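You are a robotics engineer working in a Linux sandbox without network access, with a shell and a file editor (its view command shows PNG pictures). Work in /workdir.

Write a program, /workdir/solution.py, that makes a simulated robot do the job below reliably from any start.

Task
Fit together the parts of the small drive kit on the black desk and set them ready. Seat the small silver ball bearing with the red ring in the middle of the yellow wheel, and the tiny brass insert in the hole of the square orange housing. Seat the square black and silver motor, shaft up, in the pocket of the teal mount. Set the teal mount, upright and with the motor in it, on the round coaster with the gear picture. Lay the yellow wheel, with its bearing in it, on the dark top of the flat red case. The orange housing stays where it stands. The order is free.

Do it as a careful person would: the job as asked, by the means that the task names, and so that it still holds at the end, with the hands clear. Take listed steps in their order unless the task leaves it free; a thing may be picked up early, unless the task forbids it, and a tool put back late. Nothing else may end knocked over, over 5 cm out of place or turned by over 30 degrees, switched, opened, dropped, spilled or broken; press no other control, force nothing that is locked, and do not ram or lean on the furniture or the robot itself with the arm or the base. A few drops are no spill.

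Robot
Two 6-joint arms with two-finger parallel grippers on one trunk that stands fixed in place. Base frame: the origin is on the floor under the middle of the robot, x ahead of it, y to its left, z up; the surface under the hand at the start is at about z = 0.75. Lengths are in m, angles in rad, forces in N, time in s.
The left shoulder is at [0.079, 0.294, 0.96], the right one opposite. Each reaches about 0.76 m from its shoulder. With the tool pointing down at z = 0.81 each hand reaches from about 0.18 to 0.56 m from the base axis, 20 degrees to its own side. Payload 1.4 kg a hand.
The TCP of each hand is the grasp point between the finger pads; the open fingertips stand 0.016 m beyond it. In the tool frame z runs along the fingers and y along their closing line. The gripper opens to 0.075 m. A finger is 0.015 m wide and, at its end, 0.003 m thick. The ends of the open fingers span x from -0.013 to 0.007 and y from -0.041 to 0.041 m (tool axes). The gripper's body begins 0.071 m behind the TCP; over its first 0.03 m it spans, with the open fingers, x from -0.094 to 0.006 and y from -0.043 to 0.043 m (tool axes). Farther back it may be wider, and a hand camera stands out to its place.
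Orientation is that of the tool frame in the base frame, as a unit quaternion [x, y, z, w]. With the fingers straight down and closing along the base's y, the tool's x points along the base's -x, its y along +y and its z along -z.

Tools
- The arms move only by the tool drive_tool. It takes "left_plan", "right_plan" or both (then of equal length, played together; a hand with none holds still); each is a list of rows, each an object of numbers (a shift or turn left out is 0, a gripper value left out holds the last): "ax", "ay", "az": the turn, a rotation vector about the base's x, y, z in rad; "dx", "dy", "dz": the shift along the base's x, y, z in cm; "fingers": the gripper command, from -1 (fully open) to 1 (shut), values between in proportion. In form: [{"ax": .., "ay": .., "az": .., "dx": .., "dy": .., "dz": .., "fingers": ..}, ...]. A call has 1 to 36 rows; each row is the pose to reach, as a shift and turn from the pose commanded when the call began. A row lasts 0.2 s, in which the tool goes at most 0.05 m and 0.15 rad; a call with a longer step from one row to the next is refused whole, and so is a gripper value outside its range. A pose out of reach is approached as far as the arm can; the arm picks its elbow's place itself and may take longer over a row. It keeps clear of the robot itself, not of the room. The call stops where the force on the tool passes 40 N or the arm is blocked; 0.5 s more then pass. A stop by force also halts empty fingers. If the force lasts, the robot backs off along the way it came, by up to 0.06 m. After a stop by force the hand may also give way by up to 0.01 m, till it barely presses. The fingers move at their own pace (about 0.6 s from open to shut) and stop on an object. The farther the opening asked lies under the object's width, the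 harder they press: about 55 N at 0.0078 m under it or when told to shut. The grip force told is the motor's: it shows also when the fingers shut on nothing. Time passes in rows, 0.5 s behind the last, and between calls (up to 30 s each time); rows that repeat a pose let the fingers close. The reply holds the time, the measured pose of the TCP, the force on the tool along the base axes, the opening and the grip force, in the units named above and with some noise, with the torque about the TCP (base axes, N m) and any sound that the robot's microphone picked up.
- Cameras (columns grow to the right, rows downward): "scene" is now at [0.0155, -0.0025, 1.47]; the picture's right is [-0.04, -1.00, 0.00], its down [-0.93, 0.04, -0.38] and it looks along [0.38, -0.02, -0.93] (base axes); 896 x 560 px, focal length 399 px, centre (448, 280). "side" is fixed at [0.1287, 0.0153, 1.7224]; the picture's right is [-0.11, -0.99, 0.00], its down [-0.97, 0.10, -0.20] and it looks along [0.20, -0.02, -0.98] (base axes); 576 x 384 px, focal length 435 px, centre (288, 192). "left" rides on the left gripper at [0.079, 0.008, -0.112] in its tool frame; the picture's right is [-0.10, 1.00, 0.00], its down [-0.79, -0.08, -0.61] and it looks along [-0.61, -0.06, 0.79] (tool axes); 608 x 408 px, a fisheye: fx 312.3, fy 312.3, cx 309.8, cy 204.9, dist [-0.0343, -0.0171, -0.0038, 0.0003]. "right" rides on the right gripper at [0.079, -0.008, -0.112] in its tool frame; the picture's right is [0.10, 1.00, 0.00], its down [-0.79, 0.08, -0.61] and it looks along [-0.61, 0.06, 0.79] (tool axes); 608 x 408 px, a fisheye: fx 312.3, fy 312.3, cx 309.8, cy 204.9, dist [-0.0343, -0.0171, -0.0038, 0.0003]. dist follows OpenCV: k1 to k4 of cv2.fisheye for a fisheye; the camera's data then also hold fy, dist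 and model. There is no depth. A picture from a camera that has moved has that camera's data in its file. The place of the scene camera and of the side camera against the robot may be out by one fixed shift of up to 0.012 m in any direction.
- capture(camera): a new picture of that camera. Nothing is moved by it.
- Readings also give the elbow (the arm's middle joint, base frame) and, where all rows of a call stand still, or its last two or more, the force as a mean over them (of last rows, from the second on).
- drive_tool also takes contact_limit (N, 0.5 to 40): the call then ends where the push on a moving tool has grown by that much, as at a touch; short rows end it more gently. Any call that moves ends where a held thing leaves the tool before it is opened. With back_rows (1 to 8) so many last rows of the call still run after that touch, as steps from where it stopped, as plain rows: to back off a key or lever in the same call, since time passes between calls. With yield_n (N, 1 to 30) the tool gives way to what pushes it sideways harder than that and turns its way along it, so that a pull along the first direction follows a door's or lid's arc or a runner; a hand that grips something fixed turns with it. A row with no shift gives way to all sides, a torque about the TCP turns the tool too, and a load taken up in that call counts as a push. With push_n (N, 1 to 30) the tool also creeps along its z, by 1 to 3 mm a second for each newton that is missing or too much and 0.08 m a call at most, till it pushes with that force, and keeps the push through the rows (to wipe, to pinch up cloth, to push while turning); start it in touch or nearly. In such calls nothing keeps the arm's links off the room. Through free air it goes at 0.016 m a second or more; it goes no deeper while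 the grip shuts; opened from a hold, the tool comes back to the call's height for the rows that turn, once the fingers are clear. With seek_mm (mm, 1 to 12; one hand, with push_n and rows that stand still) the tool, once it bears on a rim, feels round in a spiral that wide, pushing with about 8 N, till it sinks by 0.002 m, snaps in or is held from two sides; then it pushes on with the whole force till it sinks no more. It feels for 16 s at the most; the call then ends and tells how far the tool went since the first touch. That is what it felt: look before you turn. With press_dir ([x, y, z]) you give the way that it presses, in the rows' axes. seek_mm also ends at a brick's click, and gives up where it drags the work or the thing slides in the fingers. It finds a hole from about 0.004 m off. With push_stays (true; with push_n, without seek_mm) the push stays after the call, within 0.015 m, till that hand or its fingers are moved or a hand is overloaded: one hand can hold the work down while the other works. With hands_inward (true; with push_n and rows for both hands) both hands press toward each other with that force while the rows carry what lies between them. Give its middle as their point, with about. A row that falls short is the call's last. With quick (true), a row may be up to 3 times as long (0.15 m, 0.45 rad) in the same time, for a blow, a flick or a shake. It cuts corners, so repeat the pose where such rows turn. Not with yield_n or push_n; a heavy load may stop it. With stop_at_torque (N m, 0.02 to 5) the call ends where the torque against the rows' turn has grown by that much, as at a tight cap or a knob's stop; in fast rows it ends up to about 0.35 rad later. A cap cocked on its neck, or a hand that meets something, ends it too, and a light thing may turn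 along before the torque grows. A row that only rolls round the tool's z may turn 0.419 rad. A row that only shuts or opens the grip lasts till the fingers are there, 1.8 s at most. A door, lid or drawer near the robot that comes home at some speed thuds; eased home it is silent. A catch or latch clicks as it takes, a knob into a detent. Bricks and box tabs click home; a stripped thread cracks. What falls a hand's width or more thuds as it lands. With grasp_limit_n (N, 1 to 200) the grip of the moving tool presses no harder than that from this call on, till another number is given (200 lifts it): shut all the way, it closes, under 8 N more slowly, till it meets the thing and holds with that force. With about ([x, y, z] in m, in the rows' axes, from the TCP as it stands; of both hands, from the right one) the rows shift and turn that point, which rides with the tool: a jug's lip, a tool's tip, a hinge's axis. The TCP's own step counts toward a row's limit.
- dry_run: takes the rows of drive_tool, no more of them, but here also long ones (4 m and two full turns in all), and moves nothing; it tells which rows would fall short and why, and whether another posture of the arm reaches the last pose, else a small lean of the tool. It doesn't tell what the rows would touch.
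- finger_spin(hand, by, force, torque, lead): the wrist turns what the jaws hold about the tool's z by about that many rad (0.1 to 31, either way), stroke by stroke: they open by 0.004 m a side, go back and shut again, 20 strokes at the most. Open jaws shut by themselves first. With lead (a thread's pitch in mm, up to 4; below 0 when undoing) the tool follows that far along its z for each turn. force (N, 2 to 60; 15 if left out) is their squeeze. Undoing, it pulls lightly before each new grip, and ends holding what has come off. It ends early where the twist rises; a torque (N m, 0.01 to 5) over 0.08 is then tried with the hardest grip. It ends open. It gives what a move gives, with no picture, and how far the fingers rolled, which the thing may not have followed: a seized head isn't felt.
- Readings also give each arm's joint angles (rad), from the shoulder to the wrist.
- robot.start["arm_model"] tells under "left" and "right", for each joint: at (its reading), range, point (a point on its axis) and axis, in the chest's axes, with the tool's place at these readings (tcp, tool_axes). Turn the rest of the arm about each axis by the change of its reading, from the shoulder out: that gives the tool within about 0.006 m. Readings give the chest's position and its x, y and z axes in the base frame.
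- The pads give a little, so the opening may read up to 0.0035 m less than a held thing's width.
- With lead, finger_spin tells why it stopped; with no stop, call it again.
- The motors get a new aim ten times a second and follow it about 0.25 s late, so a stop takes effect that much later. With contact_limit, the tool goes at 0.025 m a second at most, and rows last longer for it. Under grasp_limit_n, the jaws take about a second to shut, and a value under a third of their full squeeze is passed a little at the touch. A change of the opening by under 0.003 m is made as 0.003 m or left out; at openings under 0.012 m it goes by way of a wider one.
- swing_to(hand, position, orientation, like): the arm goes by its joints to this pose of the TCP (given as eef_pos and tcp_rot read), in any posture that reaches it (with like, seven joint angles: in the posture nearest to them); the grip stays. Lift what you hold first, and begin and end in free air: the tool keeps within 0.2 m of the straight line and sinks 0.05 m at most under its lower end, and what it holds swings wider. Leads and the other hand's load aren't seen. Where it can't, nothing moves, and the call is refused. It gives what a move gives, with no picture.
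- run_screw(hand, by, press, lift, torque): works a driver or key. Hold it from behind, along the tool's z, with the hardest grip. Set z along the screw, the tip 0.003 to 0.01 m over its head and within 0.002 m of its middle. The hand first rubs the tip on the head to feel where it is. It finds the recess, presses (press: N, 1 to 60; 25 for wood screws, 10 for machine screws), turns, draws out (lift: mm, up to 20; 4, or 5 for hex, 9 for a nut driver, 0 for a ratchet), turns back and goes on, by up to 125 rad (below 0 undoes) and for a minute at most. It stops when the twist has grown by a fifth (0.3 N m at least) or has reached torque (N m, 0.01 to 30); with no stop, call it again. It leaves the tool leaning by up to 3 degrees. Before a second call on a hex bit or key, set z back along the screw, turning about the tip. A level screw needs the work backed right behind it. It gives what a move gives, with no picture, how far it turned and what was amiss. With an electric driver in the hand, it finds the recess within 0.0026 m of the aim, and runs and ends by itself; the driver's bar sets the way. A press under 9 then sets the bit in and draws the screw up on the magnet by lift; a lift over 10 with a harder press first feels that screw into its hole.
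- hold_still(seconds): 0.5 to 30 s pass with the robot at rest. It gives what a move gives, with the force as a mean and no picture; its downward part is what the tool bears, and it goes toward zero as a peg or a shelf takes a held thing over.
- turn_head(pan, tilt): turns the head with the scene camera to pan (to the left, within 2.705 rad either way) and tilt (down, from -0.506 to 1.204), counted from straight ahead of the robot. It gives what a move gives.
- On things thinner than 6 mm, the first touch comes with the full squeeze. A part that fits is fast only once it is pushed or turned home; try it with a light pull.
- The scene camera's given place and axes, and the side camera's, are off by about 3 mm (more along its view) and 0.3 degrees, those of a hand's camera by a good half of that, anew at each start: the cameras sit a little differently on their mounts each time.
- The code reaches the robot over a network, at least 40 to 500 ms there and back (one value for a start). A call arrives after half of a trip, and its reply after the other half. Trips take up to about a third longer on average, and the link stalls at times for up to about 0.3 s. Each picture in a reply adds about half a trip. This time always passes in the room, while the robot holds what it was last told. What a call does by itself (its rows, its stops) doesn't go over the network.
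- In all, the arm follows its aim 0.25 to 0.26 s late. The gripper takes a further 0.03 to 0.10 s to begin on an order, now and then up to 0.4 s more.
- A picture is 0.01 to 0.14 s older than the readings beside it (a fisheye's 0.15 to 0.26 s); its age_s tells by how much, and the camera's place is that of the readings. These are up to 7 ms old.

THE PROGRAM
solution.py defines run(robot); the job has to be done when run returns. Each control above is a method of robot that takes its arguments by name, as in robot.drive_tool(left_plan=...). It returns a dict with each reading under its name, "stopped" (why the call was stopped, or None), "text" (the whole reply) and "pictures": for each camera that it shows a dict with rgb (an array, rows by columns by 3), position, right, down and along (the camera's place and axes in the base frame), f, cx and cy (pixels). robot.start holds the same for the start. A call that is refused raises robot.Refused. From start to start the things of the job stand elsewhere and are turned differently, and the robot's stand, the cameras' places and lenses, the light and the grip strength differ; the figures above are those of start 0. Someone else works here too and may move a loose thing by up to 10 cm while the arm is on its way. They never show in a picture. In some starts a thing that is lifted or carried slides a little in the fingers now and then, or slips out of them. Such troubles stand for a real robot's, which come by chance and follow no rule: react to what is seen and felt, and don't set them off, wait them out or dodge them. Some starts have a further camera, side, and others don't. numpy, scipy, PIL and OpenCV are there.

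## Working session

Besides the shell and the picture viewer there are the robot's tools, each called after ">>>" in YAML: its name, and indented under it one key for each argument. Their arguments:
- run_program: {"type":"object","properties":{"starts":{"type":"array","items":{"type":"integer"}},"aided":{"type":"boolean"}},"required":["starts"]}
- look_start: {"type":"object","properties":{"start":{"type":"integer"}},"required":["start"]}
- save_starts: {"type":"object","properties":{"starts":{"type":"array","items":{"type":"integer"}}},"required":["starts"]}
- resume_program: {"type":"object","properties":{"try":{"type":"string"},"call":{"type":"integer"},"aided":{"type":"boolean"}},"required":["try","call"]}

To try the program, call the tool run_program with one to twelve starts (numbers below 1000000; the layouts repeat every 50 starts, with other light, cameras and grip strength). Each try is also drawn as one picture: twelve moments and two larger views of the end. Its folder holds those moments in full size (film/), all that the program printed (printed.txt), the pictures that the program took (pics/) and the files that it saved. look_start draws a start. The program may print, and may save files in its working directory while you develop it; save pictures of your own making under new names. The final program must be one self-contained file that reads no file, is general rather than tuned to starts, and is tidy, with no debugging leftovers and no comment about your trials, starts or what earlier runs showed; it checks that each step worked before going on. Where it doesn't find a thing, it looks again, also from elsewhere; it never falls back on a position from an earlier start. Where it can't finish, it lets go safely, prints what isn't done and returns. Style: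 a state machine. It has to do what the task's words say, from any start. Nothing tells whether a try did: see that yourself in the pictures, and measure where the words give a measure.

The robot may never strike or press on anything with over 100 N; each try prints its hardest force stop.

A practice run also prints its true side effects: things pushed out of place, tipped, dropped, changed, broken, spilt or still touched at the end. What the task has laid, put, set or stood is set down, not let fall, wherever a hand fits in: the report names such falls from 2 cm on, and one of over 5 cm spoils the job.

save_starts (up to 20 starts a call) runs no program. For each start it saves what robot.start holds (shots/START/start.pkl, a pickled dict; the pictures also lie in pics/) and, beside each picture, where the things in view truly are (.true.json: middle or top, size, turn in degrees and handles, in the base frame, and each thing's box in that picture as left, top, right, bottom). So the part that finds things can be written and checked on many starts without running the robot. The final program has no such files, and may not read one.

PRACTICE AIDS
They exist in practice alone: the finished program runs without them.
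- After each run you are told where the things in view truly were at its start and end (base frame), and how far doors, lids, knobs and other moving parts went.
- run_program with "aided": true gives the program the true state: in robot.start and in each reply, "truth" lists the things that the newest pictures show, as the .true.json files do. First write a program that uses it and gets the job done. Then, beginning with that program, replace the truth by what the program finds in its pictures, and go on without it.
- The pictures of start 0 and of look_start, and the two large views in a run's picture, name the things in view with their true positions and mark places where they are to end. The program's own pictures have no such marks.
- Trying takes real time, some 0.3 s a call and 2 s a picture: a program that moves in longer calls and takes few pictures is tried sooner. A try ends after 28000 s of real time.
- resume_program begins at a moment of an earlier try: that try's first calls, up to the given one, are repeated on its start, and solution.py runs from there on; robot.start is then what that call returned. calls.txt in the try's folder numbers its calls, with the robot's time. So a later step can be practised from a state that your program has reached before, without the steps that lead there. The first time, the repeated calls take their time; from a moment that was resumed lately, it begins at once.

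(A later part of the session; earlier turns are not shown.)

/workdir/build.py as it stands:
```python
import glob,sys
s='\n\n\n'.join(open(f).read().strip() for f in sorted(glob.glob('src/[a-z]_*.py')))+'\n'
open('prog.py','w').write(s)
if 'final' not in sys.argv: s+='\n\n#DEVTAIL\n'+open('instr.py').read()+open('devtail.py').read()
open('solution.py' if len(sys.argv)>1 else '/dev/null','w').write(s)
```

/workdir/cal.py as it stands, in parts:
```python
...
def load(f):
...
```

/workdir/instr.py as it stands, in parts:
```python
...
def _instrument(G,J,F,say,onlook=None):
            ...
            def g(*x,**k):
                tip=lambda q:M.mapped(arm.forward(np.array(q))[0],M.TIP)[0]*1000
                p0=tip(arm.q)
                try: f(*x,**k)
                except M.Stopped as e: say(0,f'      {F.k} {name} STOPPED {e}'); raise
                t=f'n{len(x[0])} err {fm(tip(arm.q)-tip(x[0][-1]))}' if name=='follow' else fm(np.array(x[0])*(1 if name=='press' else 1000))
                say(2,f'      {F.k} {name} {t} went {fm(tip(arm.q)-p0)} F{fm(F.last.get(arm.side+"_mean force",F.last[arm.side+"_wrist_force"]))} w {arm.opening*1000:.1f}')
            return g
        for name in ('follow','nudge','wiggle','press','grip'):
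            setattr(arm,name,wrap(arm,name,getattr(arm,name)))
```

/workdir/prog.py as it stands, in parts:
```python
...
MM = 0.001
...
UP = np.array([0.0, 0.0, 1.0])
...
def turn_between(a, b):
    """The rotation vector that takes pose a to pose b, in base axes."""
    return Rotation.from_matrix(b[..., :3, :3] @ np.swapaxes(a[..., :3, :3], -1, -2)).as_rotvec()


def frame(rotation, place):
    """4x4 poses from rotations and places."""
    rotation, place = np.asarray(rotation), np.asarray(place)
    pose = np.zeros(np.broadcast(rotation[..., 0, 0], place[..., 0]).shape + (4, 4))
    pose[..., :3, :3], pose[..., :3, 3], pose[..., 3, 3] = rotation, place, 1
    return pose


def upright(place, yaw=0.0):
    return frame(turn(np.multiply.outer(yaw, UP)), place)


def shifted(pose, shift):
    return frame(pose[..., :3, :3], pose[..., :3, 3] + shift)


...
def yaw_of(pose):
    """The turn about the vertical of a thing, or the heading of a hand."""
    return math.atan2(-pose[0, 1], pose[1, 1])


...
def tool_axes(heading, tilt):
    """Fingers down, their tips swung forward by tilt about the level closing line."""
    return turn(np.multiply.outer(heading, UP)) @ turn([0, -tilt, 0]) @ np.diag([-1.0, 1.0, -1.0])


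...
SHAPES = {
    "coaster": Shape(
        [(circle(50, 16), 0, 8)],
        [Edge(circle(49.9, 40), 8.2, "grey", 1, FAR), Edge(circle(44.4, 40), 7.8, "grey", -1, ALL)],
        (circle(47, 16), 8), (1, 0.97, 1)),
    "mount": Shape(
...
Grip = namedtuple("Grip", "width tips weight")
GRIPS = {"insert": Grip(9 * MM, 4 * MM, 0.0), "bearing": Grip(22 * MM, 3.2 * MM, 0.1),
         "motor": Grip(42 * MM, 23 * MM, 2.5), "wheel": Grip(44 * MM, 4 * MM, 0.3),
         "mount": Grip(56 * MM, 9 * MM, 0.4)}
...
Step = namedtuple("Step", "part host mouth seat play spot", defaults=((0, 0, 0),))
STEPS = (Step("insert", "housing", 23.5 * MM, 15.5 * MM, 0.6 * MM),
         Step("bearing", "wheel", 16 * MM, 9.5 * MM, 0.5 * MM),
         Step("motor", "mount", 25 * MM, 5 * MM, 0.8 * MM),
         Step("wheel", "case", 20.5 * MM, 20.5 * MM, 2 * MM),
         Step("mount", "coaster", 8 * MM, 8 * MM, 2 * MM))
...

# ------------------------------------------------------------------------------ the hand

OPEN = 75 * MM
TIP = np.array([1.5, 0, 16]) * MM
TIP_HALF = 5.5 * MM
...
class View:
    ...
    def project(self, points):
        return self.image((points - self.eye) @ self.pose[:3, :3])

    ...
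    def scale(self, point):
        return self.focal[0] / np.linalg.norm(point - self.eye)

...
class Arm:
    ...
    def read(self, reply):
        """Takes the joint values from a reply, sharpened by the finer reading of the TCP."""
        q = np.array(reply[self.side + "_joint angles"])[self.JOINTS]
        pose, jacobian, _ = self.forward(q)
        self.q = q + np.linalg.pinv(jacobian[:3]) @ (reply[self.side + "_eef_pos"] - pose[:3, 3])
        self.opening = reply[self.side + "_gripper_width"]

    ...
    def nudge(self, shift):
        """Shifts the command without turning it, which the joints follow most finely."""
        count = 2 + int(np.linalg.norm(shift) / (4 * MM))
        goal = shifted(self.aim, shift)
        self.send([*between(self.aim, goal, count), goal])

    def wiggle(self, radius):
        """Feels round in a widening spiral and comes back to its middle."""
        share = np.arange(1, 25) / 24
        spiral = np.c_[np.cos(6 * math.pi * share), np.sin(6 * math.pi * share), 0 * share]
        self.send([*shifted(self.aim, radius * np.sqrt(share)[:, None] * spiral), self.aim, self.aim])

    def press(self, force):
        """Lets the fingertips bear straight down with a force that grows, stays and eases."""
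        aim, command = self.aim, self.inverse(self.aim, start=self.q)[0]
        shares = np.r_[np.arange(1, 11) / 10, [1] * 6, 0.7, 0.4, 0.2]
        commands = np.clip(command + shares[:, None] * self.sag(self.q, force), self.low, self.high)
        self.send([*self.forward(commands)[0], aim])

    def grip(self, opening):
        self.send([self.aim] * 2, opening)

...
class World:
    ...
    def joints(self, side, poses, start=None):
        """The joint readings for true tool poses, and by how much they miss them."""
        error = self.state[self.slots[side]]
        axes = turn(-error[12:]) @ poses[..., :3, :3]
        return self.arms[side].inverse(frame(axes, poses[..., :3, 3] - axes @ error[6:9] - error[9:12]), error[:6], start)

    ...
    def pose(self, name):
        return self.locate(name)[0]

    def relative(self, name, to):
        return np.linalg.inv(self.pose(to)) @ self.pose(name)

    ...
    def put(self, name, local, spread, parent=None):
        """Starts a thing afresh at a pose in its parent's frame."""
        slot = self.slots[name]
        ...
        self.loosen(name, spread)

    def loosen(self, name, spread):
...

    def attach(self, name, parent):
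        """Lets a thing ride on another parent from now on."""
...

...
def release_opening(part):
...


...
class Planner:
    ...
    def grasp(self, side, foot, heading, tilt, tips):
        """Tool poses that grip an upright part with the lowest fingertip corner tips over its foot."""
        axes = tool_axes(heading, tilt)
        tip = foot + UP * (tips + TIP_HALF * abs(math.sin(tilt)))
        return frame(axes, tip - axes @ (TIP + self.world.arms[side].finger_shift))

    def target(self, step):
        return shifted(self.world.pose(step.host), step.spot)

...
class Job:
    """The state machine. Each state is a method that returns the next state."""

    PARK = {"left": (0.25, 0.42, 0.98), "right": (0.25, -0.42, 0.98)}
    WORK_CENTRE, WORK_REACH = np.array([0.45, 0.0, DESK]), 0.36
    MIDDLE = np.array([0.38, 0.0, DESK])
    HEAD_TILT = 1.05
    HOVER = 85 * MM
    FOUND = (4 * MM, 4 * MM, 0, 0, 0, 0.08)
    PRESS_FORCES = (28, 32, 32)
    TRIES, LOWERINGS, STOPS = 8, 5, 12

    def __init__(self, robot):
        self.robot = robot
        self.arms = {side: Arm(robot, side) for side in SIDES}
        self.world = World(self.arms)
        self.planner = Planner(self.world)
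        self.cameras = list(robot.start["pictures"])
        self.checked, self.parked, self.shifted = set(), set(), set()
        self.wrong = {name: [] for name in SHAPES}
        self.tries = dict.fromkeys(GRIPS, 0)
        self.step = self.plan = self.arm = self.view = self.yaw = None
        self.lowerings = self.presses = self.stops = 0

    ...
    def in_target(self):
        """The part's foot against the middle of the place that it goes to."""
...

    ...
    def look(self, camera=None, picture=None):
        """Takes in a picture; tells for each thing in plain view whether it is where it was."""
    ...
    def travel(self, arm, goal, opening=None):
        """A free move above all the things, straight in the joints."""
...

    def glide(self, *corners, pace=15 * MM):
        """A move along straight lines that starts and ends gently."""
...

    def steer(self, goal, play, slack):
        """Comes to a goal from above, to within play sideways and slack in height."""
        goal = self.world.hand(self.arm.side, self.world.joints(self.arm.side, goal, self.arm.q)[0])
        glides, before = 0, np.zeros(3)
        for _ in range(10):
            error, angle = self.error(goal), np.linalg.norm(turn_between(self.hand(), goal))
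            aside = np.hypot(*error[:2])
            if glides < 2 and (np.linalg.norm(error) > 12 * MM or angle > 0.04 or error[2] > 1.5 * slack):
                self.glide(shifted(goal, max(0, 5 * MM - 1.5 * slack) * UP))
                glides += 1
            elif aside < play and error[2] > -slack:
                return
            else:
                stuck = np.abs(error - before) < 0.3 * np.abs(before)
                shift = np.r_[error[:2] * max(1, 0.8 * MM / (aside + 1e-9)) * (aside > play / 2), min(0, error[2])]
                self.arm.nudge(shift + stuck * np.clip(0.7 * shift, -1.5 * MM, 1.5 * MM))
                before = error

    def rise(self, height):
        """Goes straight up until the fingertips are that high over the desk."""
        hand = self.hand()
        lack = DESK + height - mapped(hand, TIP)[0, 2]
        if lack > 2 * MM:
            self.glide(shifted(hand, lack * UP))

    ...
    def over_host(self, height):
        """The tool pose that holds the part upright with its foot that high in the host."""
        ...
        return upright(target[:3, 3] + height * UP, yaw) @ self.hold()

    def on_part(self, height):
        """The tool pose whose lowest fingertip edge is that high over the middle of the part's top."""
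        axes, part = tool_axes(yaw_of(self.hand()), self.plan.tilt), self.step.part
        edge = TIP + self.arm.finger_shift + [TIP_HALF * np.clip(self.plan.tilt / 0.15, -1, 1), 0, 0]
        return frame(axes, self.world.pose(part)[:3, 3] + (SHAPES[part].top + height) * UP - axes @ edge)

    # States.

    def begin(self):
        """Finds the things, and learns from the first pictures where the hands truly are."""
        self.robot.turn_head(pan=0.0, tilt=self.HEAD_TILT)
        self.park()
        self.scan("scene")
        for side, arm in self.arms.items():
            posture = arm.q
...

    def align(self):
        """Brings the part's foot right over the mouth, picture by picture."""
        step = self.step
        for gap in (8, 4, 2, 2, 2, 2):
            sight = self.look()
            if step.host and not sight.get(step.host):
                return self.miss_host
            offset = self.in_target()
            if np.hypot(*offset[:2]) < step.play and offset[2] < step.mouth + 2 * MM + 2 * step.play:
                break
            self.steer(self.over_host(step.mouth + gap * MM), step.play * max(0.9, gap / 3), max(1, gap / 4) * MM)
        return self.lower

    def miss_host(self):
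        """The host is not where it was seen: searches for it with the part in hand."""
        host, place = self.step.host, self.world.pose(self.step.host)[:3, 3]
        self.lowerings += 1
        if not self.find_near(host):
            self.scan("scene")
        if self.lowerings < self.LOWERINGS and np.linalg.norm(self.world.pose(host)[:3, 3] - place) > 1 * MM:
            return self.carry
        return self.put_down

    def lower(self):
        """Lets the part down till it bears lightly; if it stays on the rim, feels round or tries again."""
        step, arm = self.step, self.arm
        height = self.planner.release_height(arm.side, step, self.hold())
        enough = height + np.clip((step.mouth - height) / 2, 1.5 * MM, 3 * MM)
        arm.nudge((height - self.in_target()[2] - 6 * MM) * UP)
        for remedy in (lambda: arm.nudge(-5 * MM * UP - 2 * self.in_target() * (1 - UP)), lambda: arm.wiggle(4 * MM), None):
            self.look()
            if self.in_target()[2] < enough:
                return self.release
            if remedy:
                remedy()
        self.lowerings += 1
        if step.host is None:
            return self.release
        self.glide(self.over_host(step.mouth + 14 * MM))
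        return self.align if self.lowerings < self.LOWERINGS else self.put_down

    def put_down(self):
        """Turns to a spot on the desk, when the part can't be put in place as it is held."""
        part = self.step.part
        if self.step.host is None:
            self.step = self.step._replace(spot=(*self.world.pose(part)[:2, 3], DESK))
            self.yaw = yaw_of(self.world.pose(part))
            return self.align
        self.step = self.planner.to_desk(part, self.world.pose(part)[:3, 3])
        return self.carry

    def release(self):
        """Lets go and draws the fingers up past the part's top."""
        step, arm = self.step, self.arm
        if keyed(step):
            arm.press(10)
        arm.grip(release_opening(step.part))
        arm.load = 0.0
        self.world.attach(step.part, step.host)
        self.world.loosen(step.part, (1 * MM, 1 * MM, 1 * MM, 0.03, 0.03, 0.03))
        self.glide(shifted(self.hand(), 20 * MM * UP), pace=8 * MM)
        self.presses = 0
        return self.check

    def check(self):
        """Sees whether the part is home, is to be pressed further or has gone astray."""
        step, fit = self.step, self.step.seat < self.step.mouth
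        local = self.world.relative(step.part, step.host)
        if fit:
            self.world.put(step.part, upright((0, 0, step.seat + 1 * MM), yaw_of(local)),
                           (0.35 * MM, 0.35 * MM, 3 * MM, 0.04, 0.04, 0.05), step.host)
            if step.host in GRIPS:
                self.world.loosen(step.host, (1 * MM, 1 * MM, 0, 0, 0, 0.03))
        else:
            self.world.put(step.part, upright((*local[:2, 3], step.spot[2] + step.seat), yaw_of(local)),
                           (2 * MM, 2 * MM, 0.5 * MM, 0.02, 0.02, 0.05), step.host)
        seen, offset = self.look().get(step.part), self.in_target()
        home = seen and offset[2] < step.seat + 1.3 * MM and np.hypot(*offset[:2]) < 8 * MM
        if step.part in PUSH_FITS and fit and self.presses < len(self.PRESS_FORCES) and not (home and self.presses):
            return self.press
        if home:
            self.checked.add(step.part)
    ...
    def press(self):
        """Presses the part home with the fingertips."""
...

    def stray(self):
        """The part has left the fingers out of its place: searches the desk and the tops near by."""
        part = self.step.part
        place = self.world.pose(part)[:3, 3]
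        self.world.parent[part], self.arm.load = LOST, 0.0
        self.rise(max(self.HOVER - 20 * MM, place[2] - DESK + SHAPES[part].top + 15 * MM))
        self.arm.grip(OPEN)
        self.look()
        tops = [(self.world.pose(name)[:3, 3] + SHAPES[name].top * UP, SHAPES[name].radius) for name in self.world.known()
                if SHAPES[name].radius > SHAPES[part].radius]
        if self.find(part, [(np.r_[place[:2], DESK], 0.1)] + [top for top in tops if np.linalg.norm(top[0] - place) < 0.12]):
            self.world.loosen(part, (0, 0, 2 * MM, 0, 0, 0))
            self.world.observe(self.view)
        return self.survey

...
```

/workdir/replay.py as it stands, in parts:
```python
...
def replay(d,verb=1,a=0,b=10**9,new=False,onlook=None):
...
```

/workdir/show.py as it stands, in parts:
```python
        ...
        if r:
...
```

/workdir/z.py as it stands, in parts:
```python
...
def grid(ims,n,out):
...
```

View /workdir/v/a.png

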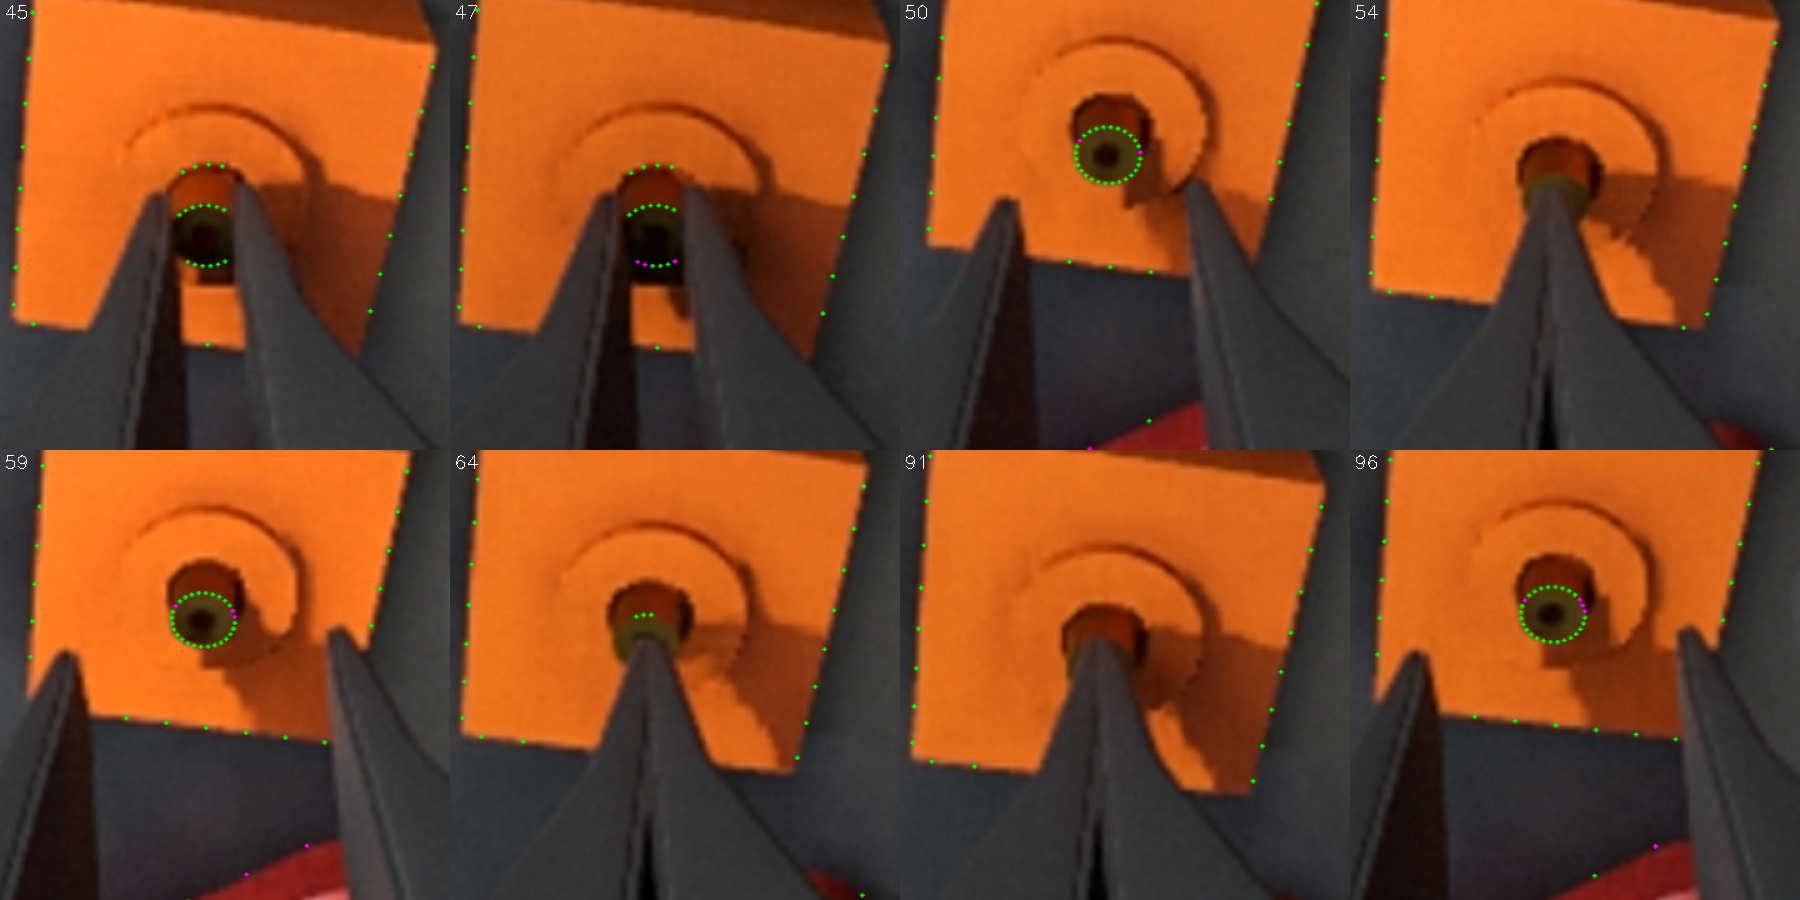

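```bash
cd /workdir && grep -v "search\|scene\| side" runs/011_start0/trace.txt | sed -n '125,400p' | grep -v "follow\|nudge\|grip" | cut -c1-200
```

```text
   117 left coa mou whe mot bea
   120 right mou whe hou cas mot bea
   122 right coa mou whe cas
   124 right coa mou whe hou cas
   126 right coa mou hou mot bea
[128 t=182 cpu=11] choose insert
[128 t=182 cpu=11] approach bearing left tilt 0 head -30 cost 0.17 -> wheel
   130 left whe hou mot bea | tip-p [2.1 -2.7 87.4] fs [2.2 -2.5 0.2]
   133 left mot bea | tip-p [0.4 -0.5 37.3] fs [2.2 -2.5 0.2]
   135 left mot bea | tip-p [-0.5 1.6 14.0] fs [2.2 -2.5 0.2]
   137 left mot bea | tip-p [0.7 1.7 3.5] fs [2.2 -2.5 0.2]
[137 t=194 cpu=11] grasp bearing
   139 left mot bea | p-h [-139.2 59.7 -0.2] lean [-0.3 -0.1] in [2.1 -0.3 18.6] w 20.4 TRUE [-137.8 63.5 0.5]
[140 t=198 cpu=11] carry bearing
   141 left mot bea | p-h [-139.2 59.5 13.0] lean [-0.1 0.1] in [2.1 -0.3 18.5] w 20.4 TRUE [-137.9 63.3 13.5]
[145 t=205 cpu=12] align bearing
   146 left mou whe hou cas bea | p-h [-0.6 4.1 29.8] lean [-0.3 -0.1] in [2.2 -0.3 18.4] w 20.4 TRUE [-1.1 4.0 30.5]
   149 left mou whe hou cas bea | p-h [-0.1 -1.0 23.1] lean [0.1 -0.4] in [2.3 -0.2 18.3] w 20.4 TRUE [-0.4 -1.4 24.5]
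   152 left mou whe hou cas bea | p-h [0.8 -1.0 19.8] lean [0.0 -0.6] in [2.3 -0.2 18.2] w 20.4 TRUE [0.5 -0.9 21.5]
   163 left mou whe hou cas bea | p-h [1.0 1.6 14.6] lean [-0.8 -0.1] in [2.4 -0.2 18.1] w 20.4 TRUE [0.4 1.4 15.5]
   174 left mou whe hou cas bea | p-h [1.8 0.6 15.2] lean [0.0 -0.1] in [2.4 -0.2 18.1] w 20.4 TRUE [0.9 0.5 16.5]
   185 left mou whe hou cas bea | p-h [-0.8 0.2 14.5] lean [-0.3 0.0] in [2.4 -0.2 18.0] w 20.4 TRUE [0.0 0.0 15.5]
[195 t=266 cpu=13] lower bearing
   197 left mou hou cas bea | p-h [-3.0 0.3 13.3] lean [-0.0 0.0] in [2.5 -0.2 18.0] w 20.4 TRUE [-1.4 0.4 14.5]
[197 t=267 cpu=13] release bearing
[199 t=270 cpu=13] check bearing
   200 left mou whe bea hou cas !MOT | p-h [-0.2 -0.4 11.9] lean [-1.0 -1.5] tip-p [2.1 -3.6 23.7] TRUE [-0.9 -0.5 12.5]
[200 t=270 cpu=14] press bearing
   204 left mou whe bea hou cas | p-h [-0.3 -0.5 12.1] lean [-0.9 -1.1] tip-p [1.6 -0.8 11.6] TRUE [-0.9 -0.5 12.5]
      210 press [28.0] went [0.1 0.0 0.1] F[4.1 -4.2 3.8] w 11.5
[212 t=289 cpu=14] check bearing
   213 left mou whe bea hou cas | p-h [-0.2 -0.4 12.4] lean [-0.7 -0.7] tip-p [-0.6 1.8 20.8] TRUE [-0.9 -0.5 12.5]
[213 t=289 cpu=14] press bearing
   218 left mou whe bea hou cas | p-h [-0.3 -0.4 12.4] lean [-0.6 -0.8] tip-p [0.1 1.8 8.4] TRUE [-0.9 -0.5 12.5]
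      221 press [32.0] went [-0.2 -0.2 -0.2] F[-2.4 2.3 0.8] w 11.5
[223 t=306 cpu=14] check bearing
   224 left mou whe bea hou cas | p-h [-0.2 -0.3 12.3] lean [-0.8 -1.2] tip-p [2.0 1.6 23.5] TRUE [-0.9 -0.5 12.5]
[224 t=306 cpu=14] press bearing
   228 left mou whe bea hou cas | p-h [-0.3 -0.4 12.4] lean [-0.8 -1.3] tip-p [1.5 0.6 9.9] TRUE [-0.9 -0.5 12.5]
      232 press [32.0] went [0.0 0.1 0.1] F[1.6 -1.9 2.7] w 11.5
[234 t=323 cpu=15] check bearing
   235 left mou whe bea hou cas | p-h [-0.2 -0.4 12.4] lean [-0.7 -1.1] tip-p [1.5 0.5 21.9] TRUE [-0.9 -0.5 12.5]
[235 t=323 cpu=15] stray bearing
   238 left coa mou whe hou cas mot
[238 t=326 cpu=15] survey bearing
[241 t=332 cpu=15] look_around bearing
   250 left mou whe hou cas mot
   252 left coa mou whe hou cas
   254 left coa mou whe hou cas
   256 left coa mou whe mot
   259 right mou whe hou cas mot
   261 right coa mou whe cas
   263 right coa mou whe hou cas
   265 right coa mou hou mot
[267 t=373 cpu=19] choose bearing
[267 t=373 cpu=19] approach motor right tilt 0 head 53 cost 0.22 -> mount
   269 right mou mot | tip-p [-7.5 -6.3 84.6] fs [0.6 -2.2 1.0]
   272 right mou mot | tip-p [-1.1 0.1 68.1] fs [0.6 -2.2 1.0]
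   274 right mou mot | tip-p [1.4 1.1 46.0] fs [0.6 -2.2 1.0]
   277 right mou mot | tip-p [-0.1 2.0 22.8] fs [0.6 -2.2 1.0]
[277 t=386 cpu=20] grasp motor
   279 right mou mot | p-h [-88.0 107.0 -0.2] lean [-0.1 0.1] yaw -31.9 in [0.2 0.1 38.1] w 41.6 TRUE [-85.3 109.8 0.0]
[280 t=389 cpu=20] carry motor
   281 right mou mot | p-h [-88.3 107.6 12.1] lean [-0.3 -0.1] yaw -31.9 in [0.2 0.2 38.1] w 41.6 TRUE [-85.2 109.9 11.0]
[284 t=397 cpu=20] align motor
   285 right coa mou whe hou cas mot | p-h [0.3 9.1 41.5] lean [-0.2 -0.0] yaw 0.6 in [0.2 0.3 38.1] w 41.6 TRUE [0.3 9.1 41.0]
   288 right coa mou whe cas mot | p-h [-1.4 -0.5 31.3] lean [0.1 0.2] yaw -0.1 in [0.2 0.3 38.0] w 41.6 TRUE [-2.0 -0.2 31.0]
   299 right coa mou whe cas mot | p-h [-2.1 -2.6 24.9] lean [-0.1 0.1] yaw -0.2 in [0.2 0.3 38.0] w 41.7 TRUE [-2.8 -2.3 25.0]
   303 right coa mou whe cas mot | p-h [1.0 -0.4 26.4] lean [-0.4 -0.2] yaw -0.1 in [0.3 0.3 38.0] w 41.7 TRUE [0.1 -1.0 27.0]
   308 right coa mou whe cas mot | p-h [-0.0 -0.3 25.8] lean [0.1 0.1] yaw 0.0 in [0.2 0.3 37.9] w 41.7 TRUE [-1.0 -0.1 26.0]
[308 t=423 cpu=21] lower motor
   310 right coa mou whe cas mot | p-h [2.3 1.8 4.8] lean [-0.6 -0.2] yaw -0.0 in [0.2 0.3 37.9] w 41.7 TRUE [1.9 1.2 5.0]
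[310 t=426 cpu=21] release motor
      311 press [10.0] went [-0.4 -0.2 0.1] F[-1.6 -1.7 -0.7] w 41.7
[313 t=433 cpu=21] check motor
   314 right coa mou mot whe cas | p-h [0.3 0.9 7.0] lean [0.4 1.7] yaw -0.6 tip-p [-1.7 -1.8 38.6] TRUE [0.8 2.1 5.0]
[314 t=433 cpu=22] stray motor
   317 right coa mou whe hou cas
[317 t=437 cpu=22] survey motor
[320 t=442 cpu=22] look_around motor
   329 left mou hou cas | tip-p [85.4 280.7 113.5] fs [2.2 -2.5 0.2]
   331 left coa mou whe hou cas | tip-p [220.5 283.3 114.1] fs [2.2 -2.5 0.2]
   333 left coa mou whe hou cas | tip-p [226.0 120.9 111.5] fs [2.2 -2.5 0.2]
   335 left coa mou whe hou !MOT | tip-p [90.5 119.3 113.0] fs [2.2 -2.5 0.2]
   335 left coa mou whe hou mot | tip-p [-284.4 -249.9 112.8] fs [2.2 -2.5 0.2]
   338 right mou whe hou cas !MOT | tip-p [-291.2 -483.4 111.8] fs [0.6 -2.2 1.0]
   338 right mou whe hou cas mot | tip-p [-434.3 -530.0 111.5] fs [0.6 -2.2 1.0]
   340 right coa mou whe cas !MOT | tip-p [-298.8 -530.0 113.6] fs [0.6 -2.2 1.0]
   340 right coa mou whe cas mot ins | tip-p [-275.2 -317.4 113.4] fs [0.6 -2.2 1.0]
   342 right coa mou whe hou cas !INS | tip-p [-266.1 -166.8 114.1] fs [0.6 -2.2 1.0]
   344 right coa mou hou | tip-p [-404.6 -163.3 113.0] fs [0.6 -2.2 1.0]
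[346 t=484 cpu=27] choose motor
[346 t=484 cpu=29] approach mount right tilt 0 head 85 cost 0.29 -> None
   348 right coa mou whe !MOT ins
   351 right coa mou !MOT ins
   353 right mou !MOT ins
   356 right mou !MOT !INS
[356 t=500 cpu=30] grasp mount
   358 right !MOT !INS mou
[359 t=504 cpu=30] carry mount
   360 right !MOT ins mou
[364 t=512 cpu=31] align mount
   365 right !INS mou
   367 right !INS mou
   369 right !INS mou
[369 t=515 cpu=31] lower mount
   371 right !INS mou
[371 t=517 cpu=31] release mount
[373 t=520 cpu=31] check mount
   374 right mou whe ins
```

View /workdir/start0/pics/000_scene.png

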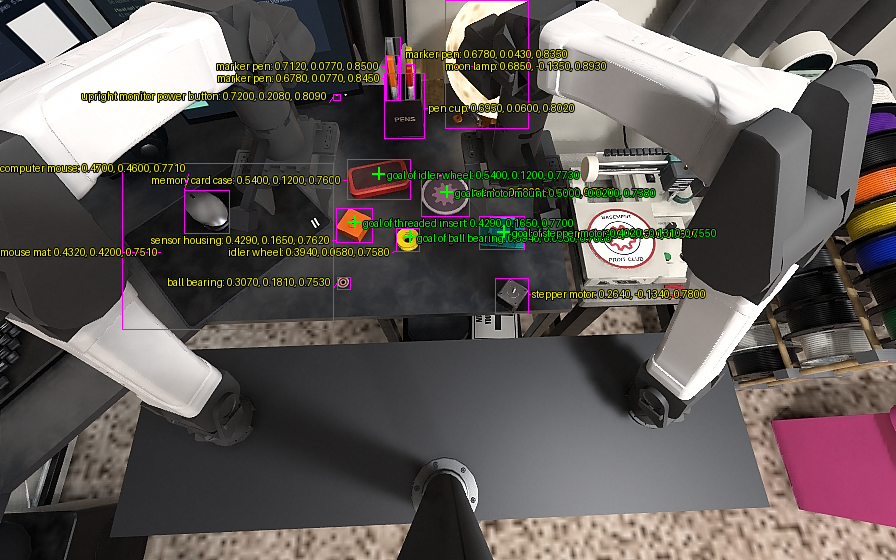

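```bash
cd /workdir && export OMP_NUM_THREADS=1 OPENBLAS_NUM_THREADS=1 && cat > t7.py <<'EOF'
from replay import *; from z import *
ims=[]
def on(M,J,F,s,v):
    for k,n in ((9,'wheel'),(22,'housing'),(28,'wheel'),(146,'wheel'),(146,'housing'),(200,'wheel'),(50,'housing'),(285,'mount')):
        if F.k==k:
            P=J.world.pose(n); c=v.project(P[:3,3]+[0,0,M.SHAPES[n].top]); r=int(v.scale(P[:3,3])*.026)
            im=cv2.copyMakeBorder(v.rgb[...,::-1].astype(np.uint8),200,200,200,200,0); x,y=int(c[0])+200,int(c[1])+200
            im=cv2.resize(im[y-r:y+r,x-r:x+r],(450,450),interpolation=cv2.INTER_CUBIC); cv2.putText(im,f'{k} {n}',(4,18),0,.6,(255,255,255),1); ims.append(im)
replay('runs/011_start0',-1,0,286,False,on); grid(ims,4,'v/a.png')
im=cv2.imread('start0/pics/000_side.png'); cv2.imwrite('v/b.png',cv2.resize(im,None,fx=3,fy=3,interpolation=cv2.INTER_CUBIC))
EOF
timeout 300 python t7.py; python - <<'EOF'
import json
for t in json.load(open([f for f in __import__('glob').glob('/workdir/shots/0/pics/*scene*.true.json')][0]))['things'][:8]: print(t)
EOF
grep -h "truly, at the end" -r runs/007_start0/*.txt | cut -c1-600; ls runs/007_start0
```

```text
{'name': 'ball bearing', 'centre': [0.307, 0.181, 0.753], 'size': [0.022, 0.022, 0.007], 'yaw': -134.0, 'tilt': 0, 'foot_top_z': [0.75, 0.757], 'box': [337, 277, 350, 289]}
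{'name': 'idler wheel', 'centre': [0.394, 0.058, 0.758], 'size': [0.044, 0.044, 0.016], 'yaw': -68.0, 'tilt': 0, 'foot_top_z': [0.75, 0.766], 'box': [396, 228, 419, 251]}
{'name': 'threaded insert', 'centre': [0.384, -0.027, 0.754], 'size': [0.009, 0.009, 0.009], 'yaw': 162.0, 'tilt': 0, 'foot_top_z': [0.75, 0.759]}
{'name': 'sensor housing', 'centre': [0.429, 0.165, 0.762], 'size': [0.05, 0.05, 0.024], 'yaw': -29.0, 'tilt': 0, 'foot_top_z': [0.75, 0.773], 'box': [336, 208, 372, 242]}
{'name': 'stepper motor', 'centre': [0.264, -0.134, 0.78], 'size': [0.042, 0.042, 0.06], 'yaw': -129.0, 'tilt': 0, 'foot_top_z': [0.75, 0.81], 'box': [495, 278, 528, 313]}
{'name': 'motor mount', 'centre': [0.402, -0.131, 0.762], 'size': [0.09, 0.056, 0.025], 'yaw': -97.0, 'tilt': 0, 'foot_top_z': [0.75, 0.775], 'box': [479, 216, 524, 249]}
{'name': 'coaster', 'centre': [0.5, -0.02, 0.754], 'size': [0.1, 0.099, 0.008], 'yaw': 0.0, 'tilt': 0, 'foot_top_z': [0.75, 0.758], 'box': [421, 174, 469, 216]}
{'name': 'memory card case', 'centre': [0.54, 0.12, 0.76], 'size': [0.125, 0.07, 0.02], 'yaw': 102.0, 'tilt': 0, 'foot_top_z': [0.75, 0.77], 'box': [347, 159, 410, 199]}
calls.txt
film
film.png
log.pkl
pics
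printed.txt
solution.py
```

View /workdir/v/a.png

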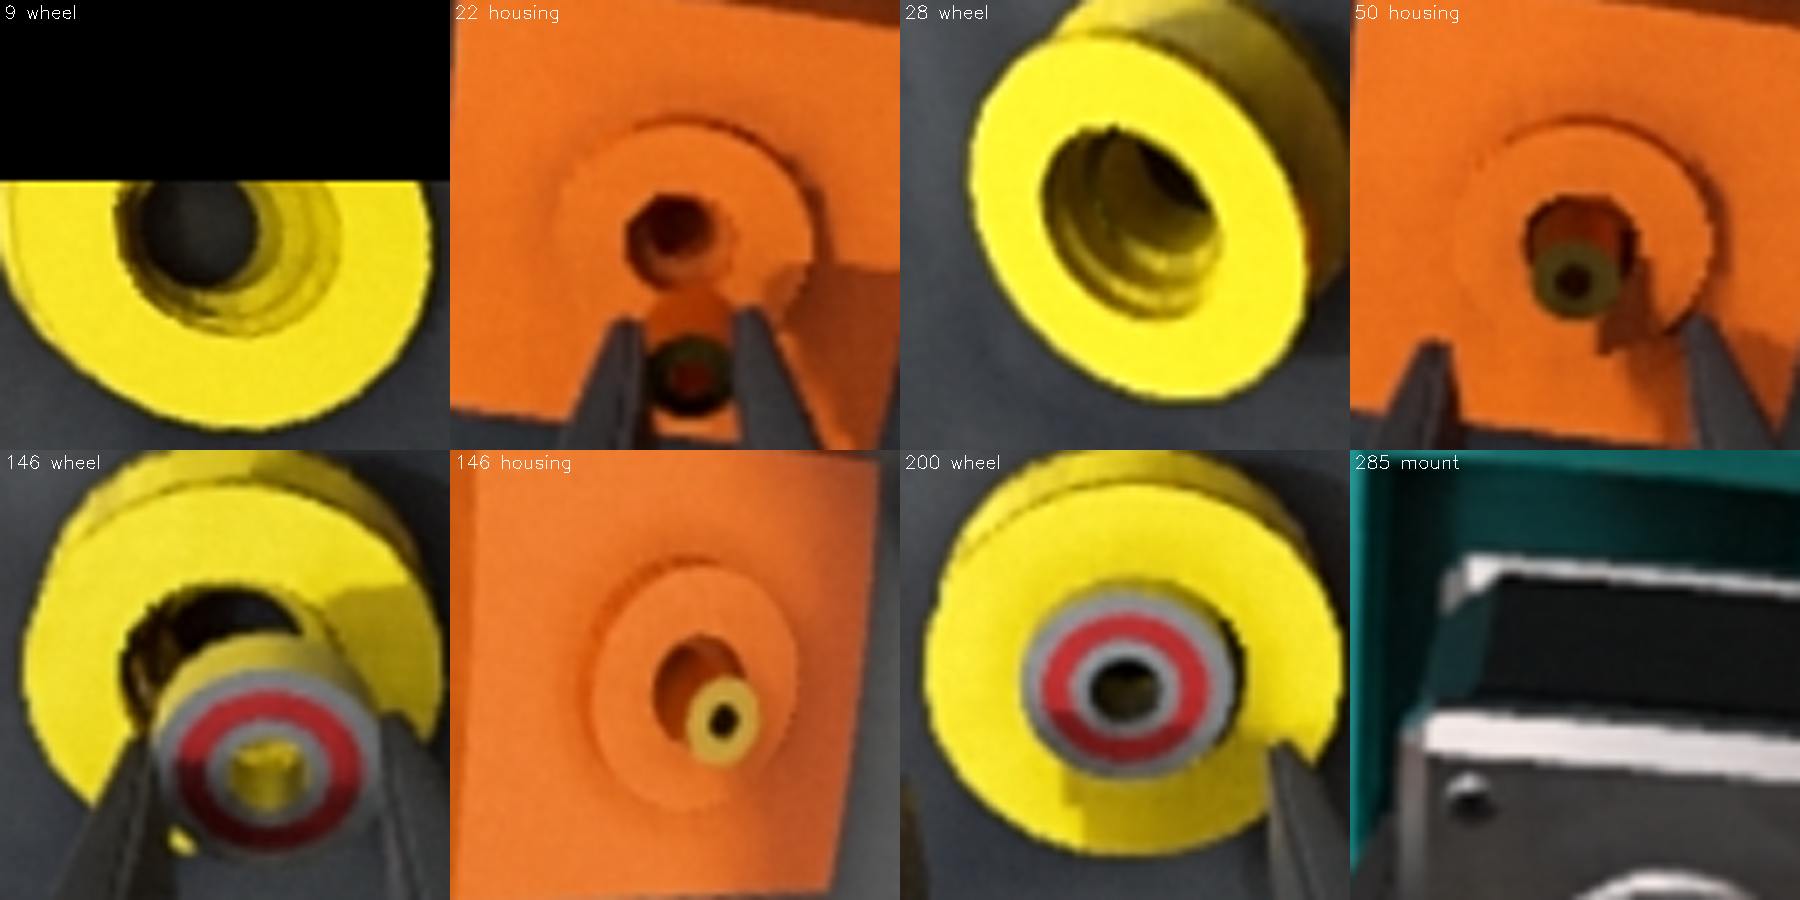

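```bash
cd /workdir
python - <<'EOF'
import re
def sub(p,a,b):
    s=open(p).read(); assert s.count(a)==1,(p,a,s.count(a)); open(p,'w').write(s.replace(a,b))
def cut(p,a,b,new=''):
    s=open(p).read(); i=s.index(a); j=s.index(b,i); open(p,'w').write(s[:i]+new+s[j:])
B='src/b_things.py'
cut(B,'STEPS = (','\n\n# ------------------------------------------------------------------------------ the hand','''STEPS = (Step("insert", "housing", 23.5 * MM, 20 * MM, 0.9 * MM),
         Step("bearing", "wheel", 16 * MM, 12.5 * MM, 0.7 * MM),
         Step("motor", "mount", 25 * MM, 5 * MM, 1.2 * MM),
         Step("wheel", "case", 20 * MM, 20 * MM, 3 * MM),
         Step("mount", "coaster", 8 * MM, 8 * MM, 3 * MM))
HOSTS = {step.part: step.host for step in STEPS if step.seat < step.mouth}
''')
sub(B,'"bearing": Grip(22 * MM, 3.2 * MM, 0.1)','"bearing": Grip(22 * MM, 3.4 * MM, 0.1)')
D='src/d_arm.py'
cut(D,'    def press(self','    def grip(self')
F='src/f_plan.py'
cut(F,'        axes = tool_axes(heading, tilt)\n        tip = foot','    def target(','''        axes, corner = tool_axes(heading, tilt), np.clip(tilt / 0.3, -1, 1) * (TIP_HALF - 1.5 * MM)
        tip = foot + UP * (tips + (TIP_HALF - abs(corner)) * abs(math.sin(tilt)))
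        return frame(axes, tip - axes @ (TIP + self.world.arms[side].finger_shift + [corner, 0, 0]))

''')
G='src/g_job.py'
sub(G,'    PRESS_FORCES = (28, 32, 32)\n','')
sub(G,'self.lowerings = self.presses = self.stops = 0','self.lowerings = self.stops = 0')
cut(G,'    def on_part(','    # States.')
cut(G,'    def steer(','    def rise(','''    def close_in(self, goal, play, sink):
        """One small step toward a goal: sideways, the harder if the last one stuck, and down."""
        error = self.error(goal)[:2]
        aside = np.linalg.norm(error)
        shift = error * max(1, 0.7 * MM / aside) if aside > play / 2 else 0 * error
        stuck = np.abs(error - self.last_error) < 0.3 * np.abs(self.last_error)
        self.arm.nudge(np.r_[shift + stuck * np.clip(0.7 * shift, -1.2 * MM, 1.2 * MM), -sink])
        self.last_error = error

    def far_from(self, goal, limit):
        return np.hypot(*self.error(goal)[:2]) > limit or np.linalg.norm(turn_between(self.hand(), goal)) > 0.04

    def reachable(self, goal):
        return self.world.hand(self.arm.side, self.world.joints(self.arm.side, goal, self.arm.q)[0])

    def steer(self, goal, play, slack):
        """Comes to a goal from above, to within play sideways and slack in height."""
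        goal, glides = self.reachable(goal), 0
        for _ in range(8):
            error = self.error(goal)
            if glides < 2 and (self.far_from(goal, 8 * MM) or not -12 * MM < error[2] < 1.5 * slack):
                self.glide(shifted(goal, max(0, 5 * MM - 1.5 * slack) * UP))
                glides += 1
            elif np.hypot(*error[:2]) < play and error[2] > -slack:
                return
            else:
                self.close_in(goal, play, max(0, -error[2]))

    def touch_down(self, height):
        """Lowers the held part till its foot is that high in the host, or till it bears lightly."""
        stalled = 0.0
        for _ in range(12):
            before = self.in_target()[2]
            if before < height or stalled > 4 * MM:
                return
            sink = np.clip(before - height, 2.5 * MM, 6 * MM)
            self.arm.nudge(-sink * UP)
            gone = before - self.in_target()[2]
            stalled = stalled + sink - gone if gone < 0.4 * sink else 0.0

''')
sub(G,'        self.lowerings = self.stops = 0','        self.lowerings = self.stops = 0\n        self.last_error = np.zeros(2)')
cut(G,'    def align(','    def miss_host(','''    def align(self):
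        """Sinks the part's foot toward the mouth in short steps, each corrected by a picture."""
        step = self.step
        for _ in range(12):
            if not self.look().get(step.host, step.host is None):
                return self.miss_host
            goal = self.reachable(self.over_host(step.mouth))
            error = self.error(goal)
            aside, gap = np.hypot(*error[:2]), -error[2]
            if self.far_from(goal, 5 * MM) or gap > 22 * MM:
                self.glide(shifted(goal, 12 * MM * UP))
            elif gap < 0.7 * MM or (aside < step.play and gap < 3 * step.play + 1 * MM):
                break
            else:
                self.close_in(goal, step.play, np.clip(gap - 2 * aside, 0, 0.6 * gap))
        return self.lower

''')
cut(G,'    def lower(','    def put_down(','''    def lower(self):
        """Lets the part into the mouth; if it stays on the rim, slides it toward the middle."""
        step, arm = self.step, self.arm
        if step.seat == step.mouth:
            return self.release
        inside = step.mouth - 1.6 * MM
        self.touch_down(inside - 0.5 * MM)
        for slide in range(8):
            self.world.loosen(step.host, (0.5 * MM, 0.5 * MM, 0, 0, 0, 0.01))
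            self.look()
            offset = self.in_target()
            if offset[2] < inside:
                return self.release
            if slide == 6:
                arm.wiggle(5 * MM)
            elif slide < 6:
                arm.nudge(np.r_[-1.6 * MM * offset[:2] / max(np.hypot(*offset[:2]), 0.7 * MM), -0.7 * MM])
        self.lowerings += 1
        self.glide(self.over_host(step.mouth + 14 * MM))
        return self.align if self.lowerings < self.LOWERINGS else self.put_down

''')
cut(G,'    def release(','    def stray(','''    def release(self):
        """Sets the part right down, lets go and draws the fingers up."""
        step, arm = self.step, self.arm
        self.touch_down(step.seat - 4 * MM)
        arm.grip(release_opening(step.part))
        arm.load = 0.0
        self.world.attach(step.part, step.host)
        self.glide(shifted(self.hand(), 20 * MM * UP), pace=8 * MM)
        return self.check

    def check(self):
        """Sees from two sides whether the part is home."""
        step, arm, world = self.step, self.arm, self.world
        local = world.relative(step.part, step.host)
        world.put(step.part, upright((*local[:2, 3], step.spot[2] + step.seat), yaw_of(local)),
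                  (1.5 * MM, 1.5 * MM, 3 * MM, 0.04, 0.04, 0.05), step.host)
        if step.host in GRIPS:
            world.loosen(step.host, (1.5 * MM, 1.5 * MM, 0, 0, 0, 0.04))
        seen = self.look().get(step.part)
        self.rise(self.HOVER)
        hand = self.hand()
        self.travel(arm, shifted(hand, math.copysign(0.08, hand[1, 1] * self.PARK[arm.side][1]) * hand[:3, 1]), OPEN)
        seen, offset = self.look().get(step.part) or seen, self.in_target()
        if not seen:
            return self.stray
        if offset[2] < step.seat + 1.8 * MM and np.hypot(*offset[:2]) < 3 * step.play + 1 * MM:
            self.checked.add(step.part)
        return self.survey

''')
sub('instr.py',"('follow','nudge','wiggle','press','grip')","('follow','nudge','wiggle','grip')")
EOF
python build.py dev; python -c "import solution"; grep -n "PUSH_FITS\|presses\|press" prog.py
```

```text
(no output)
```

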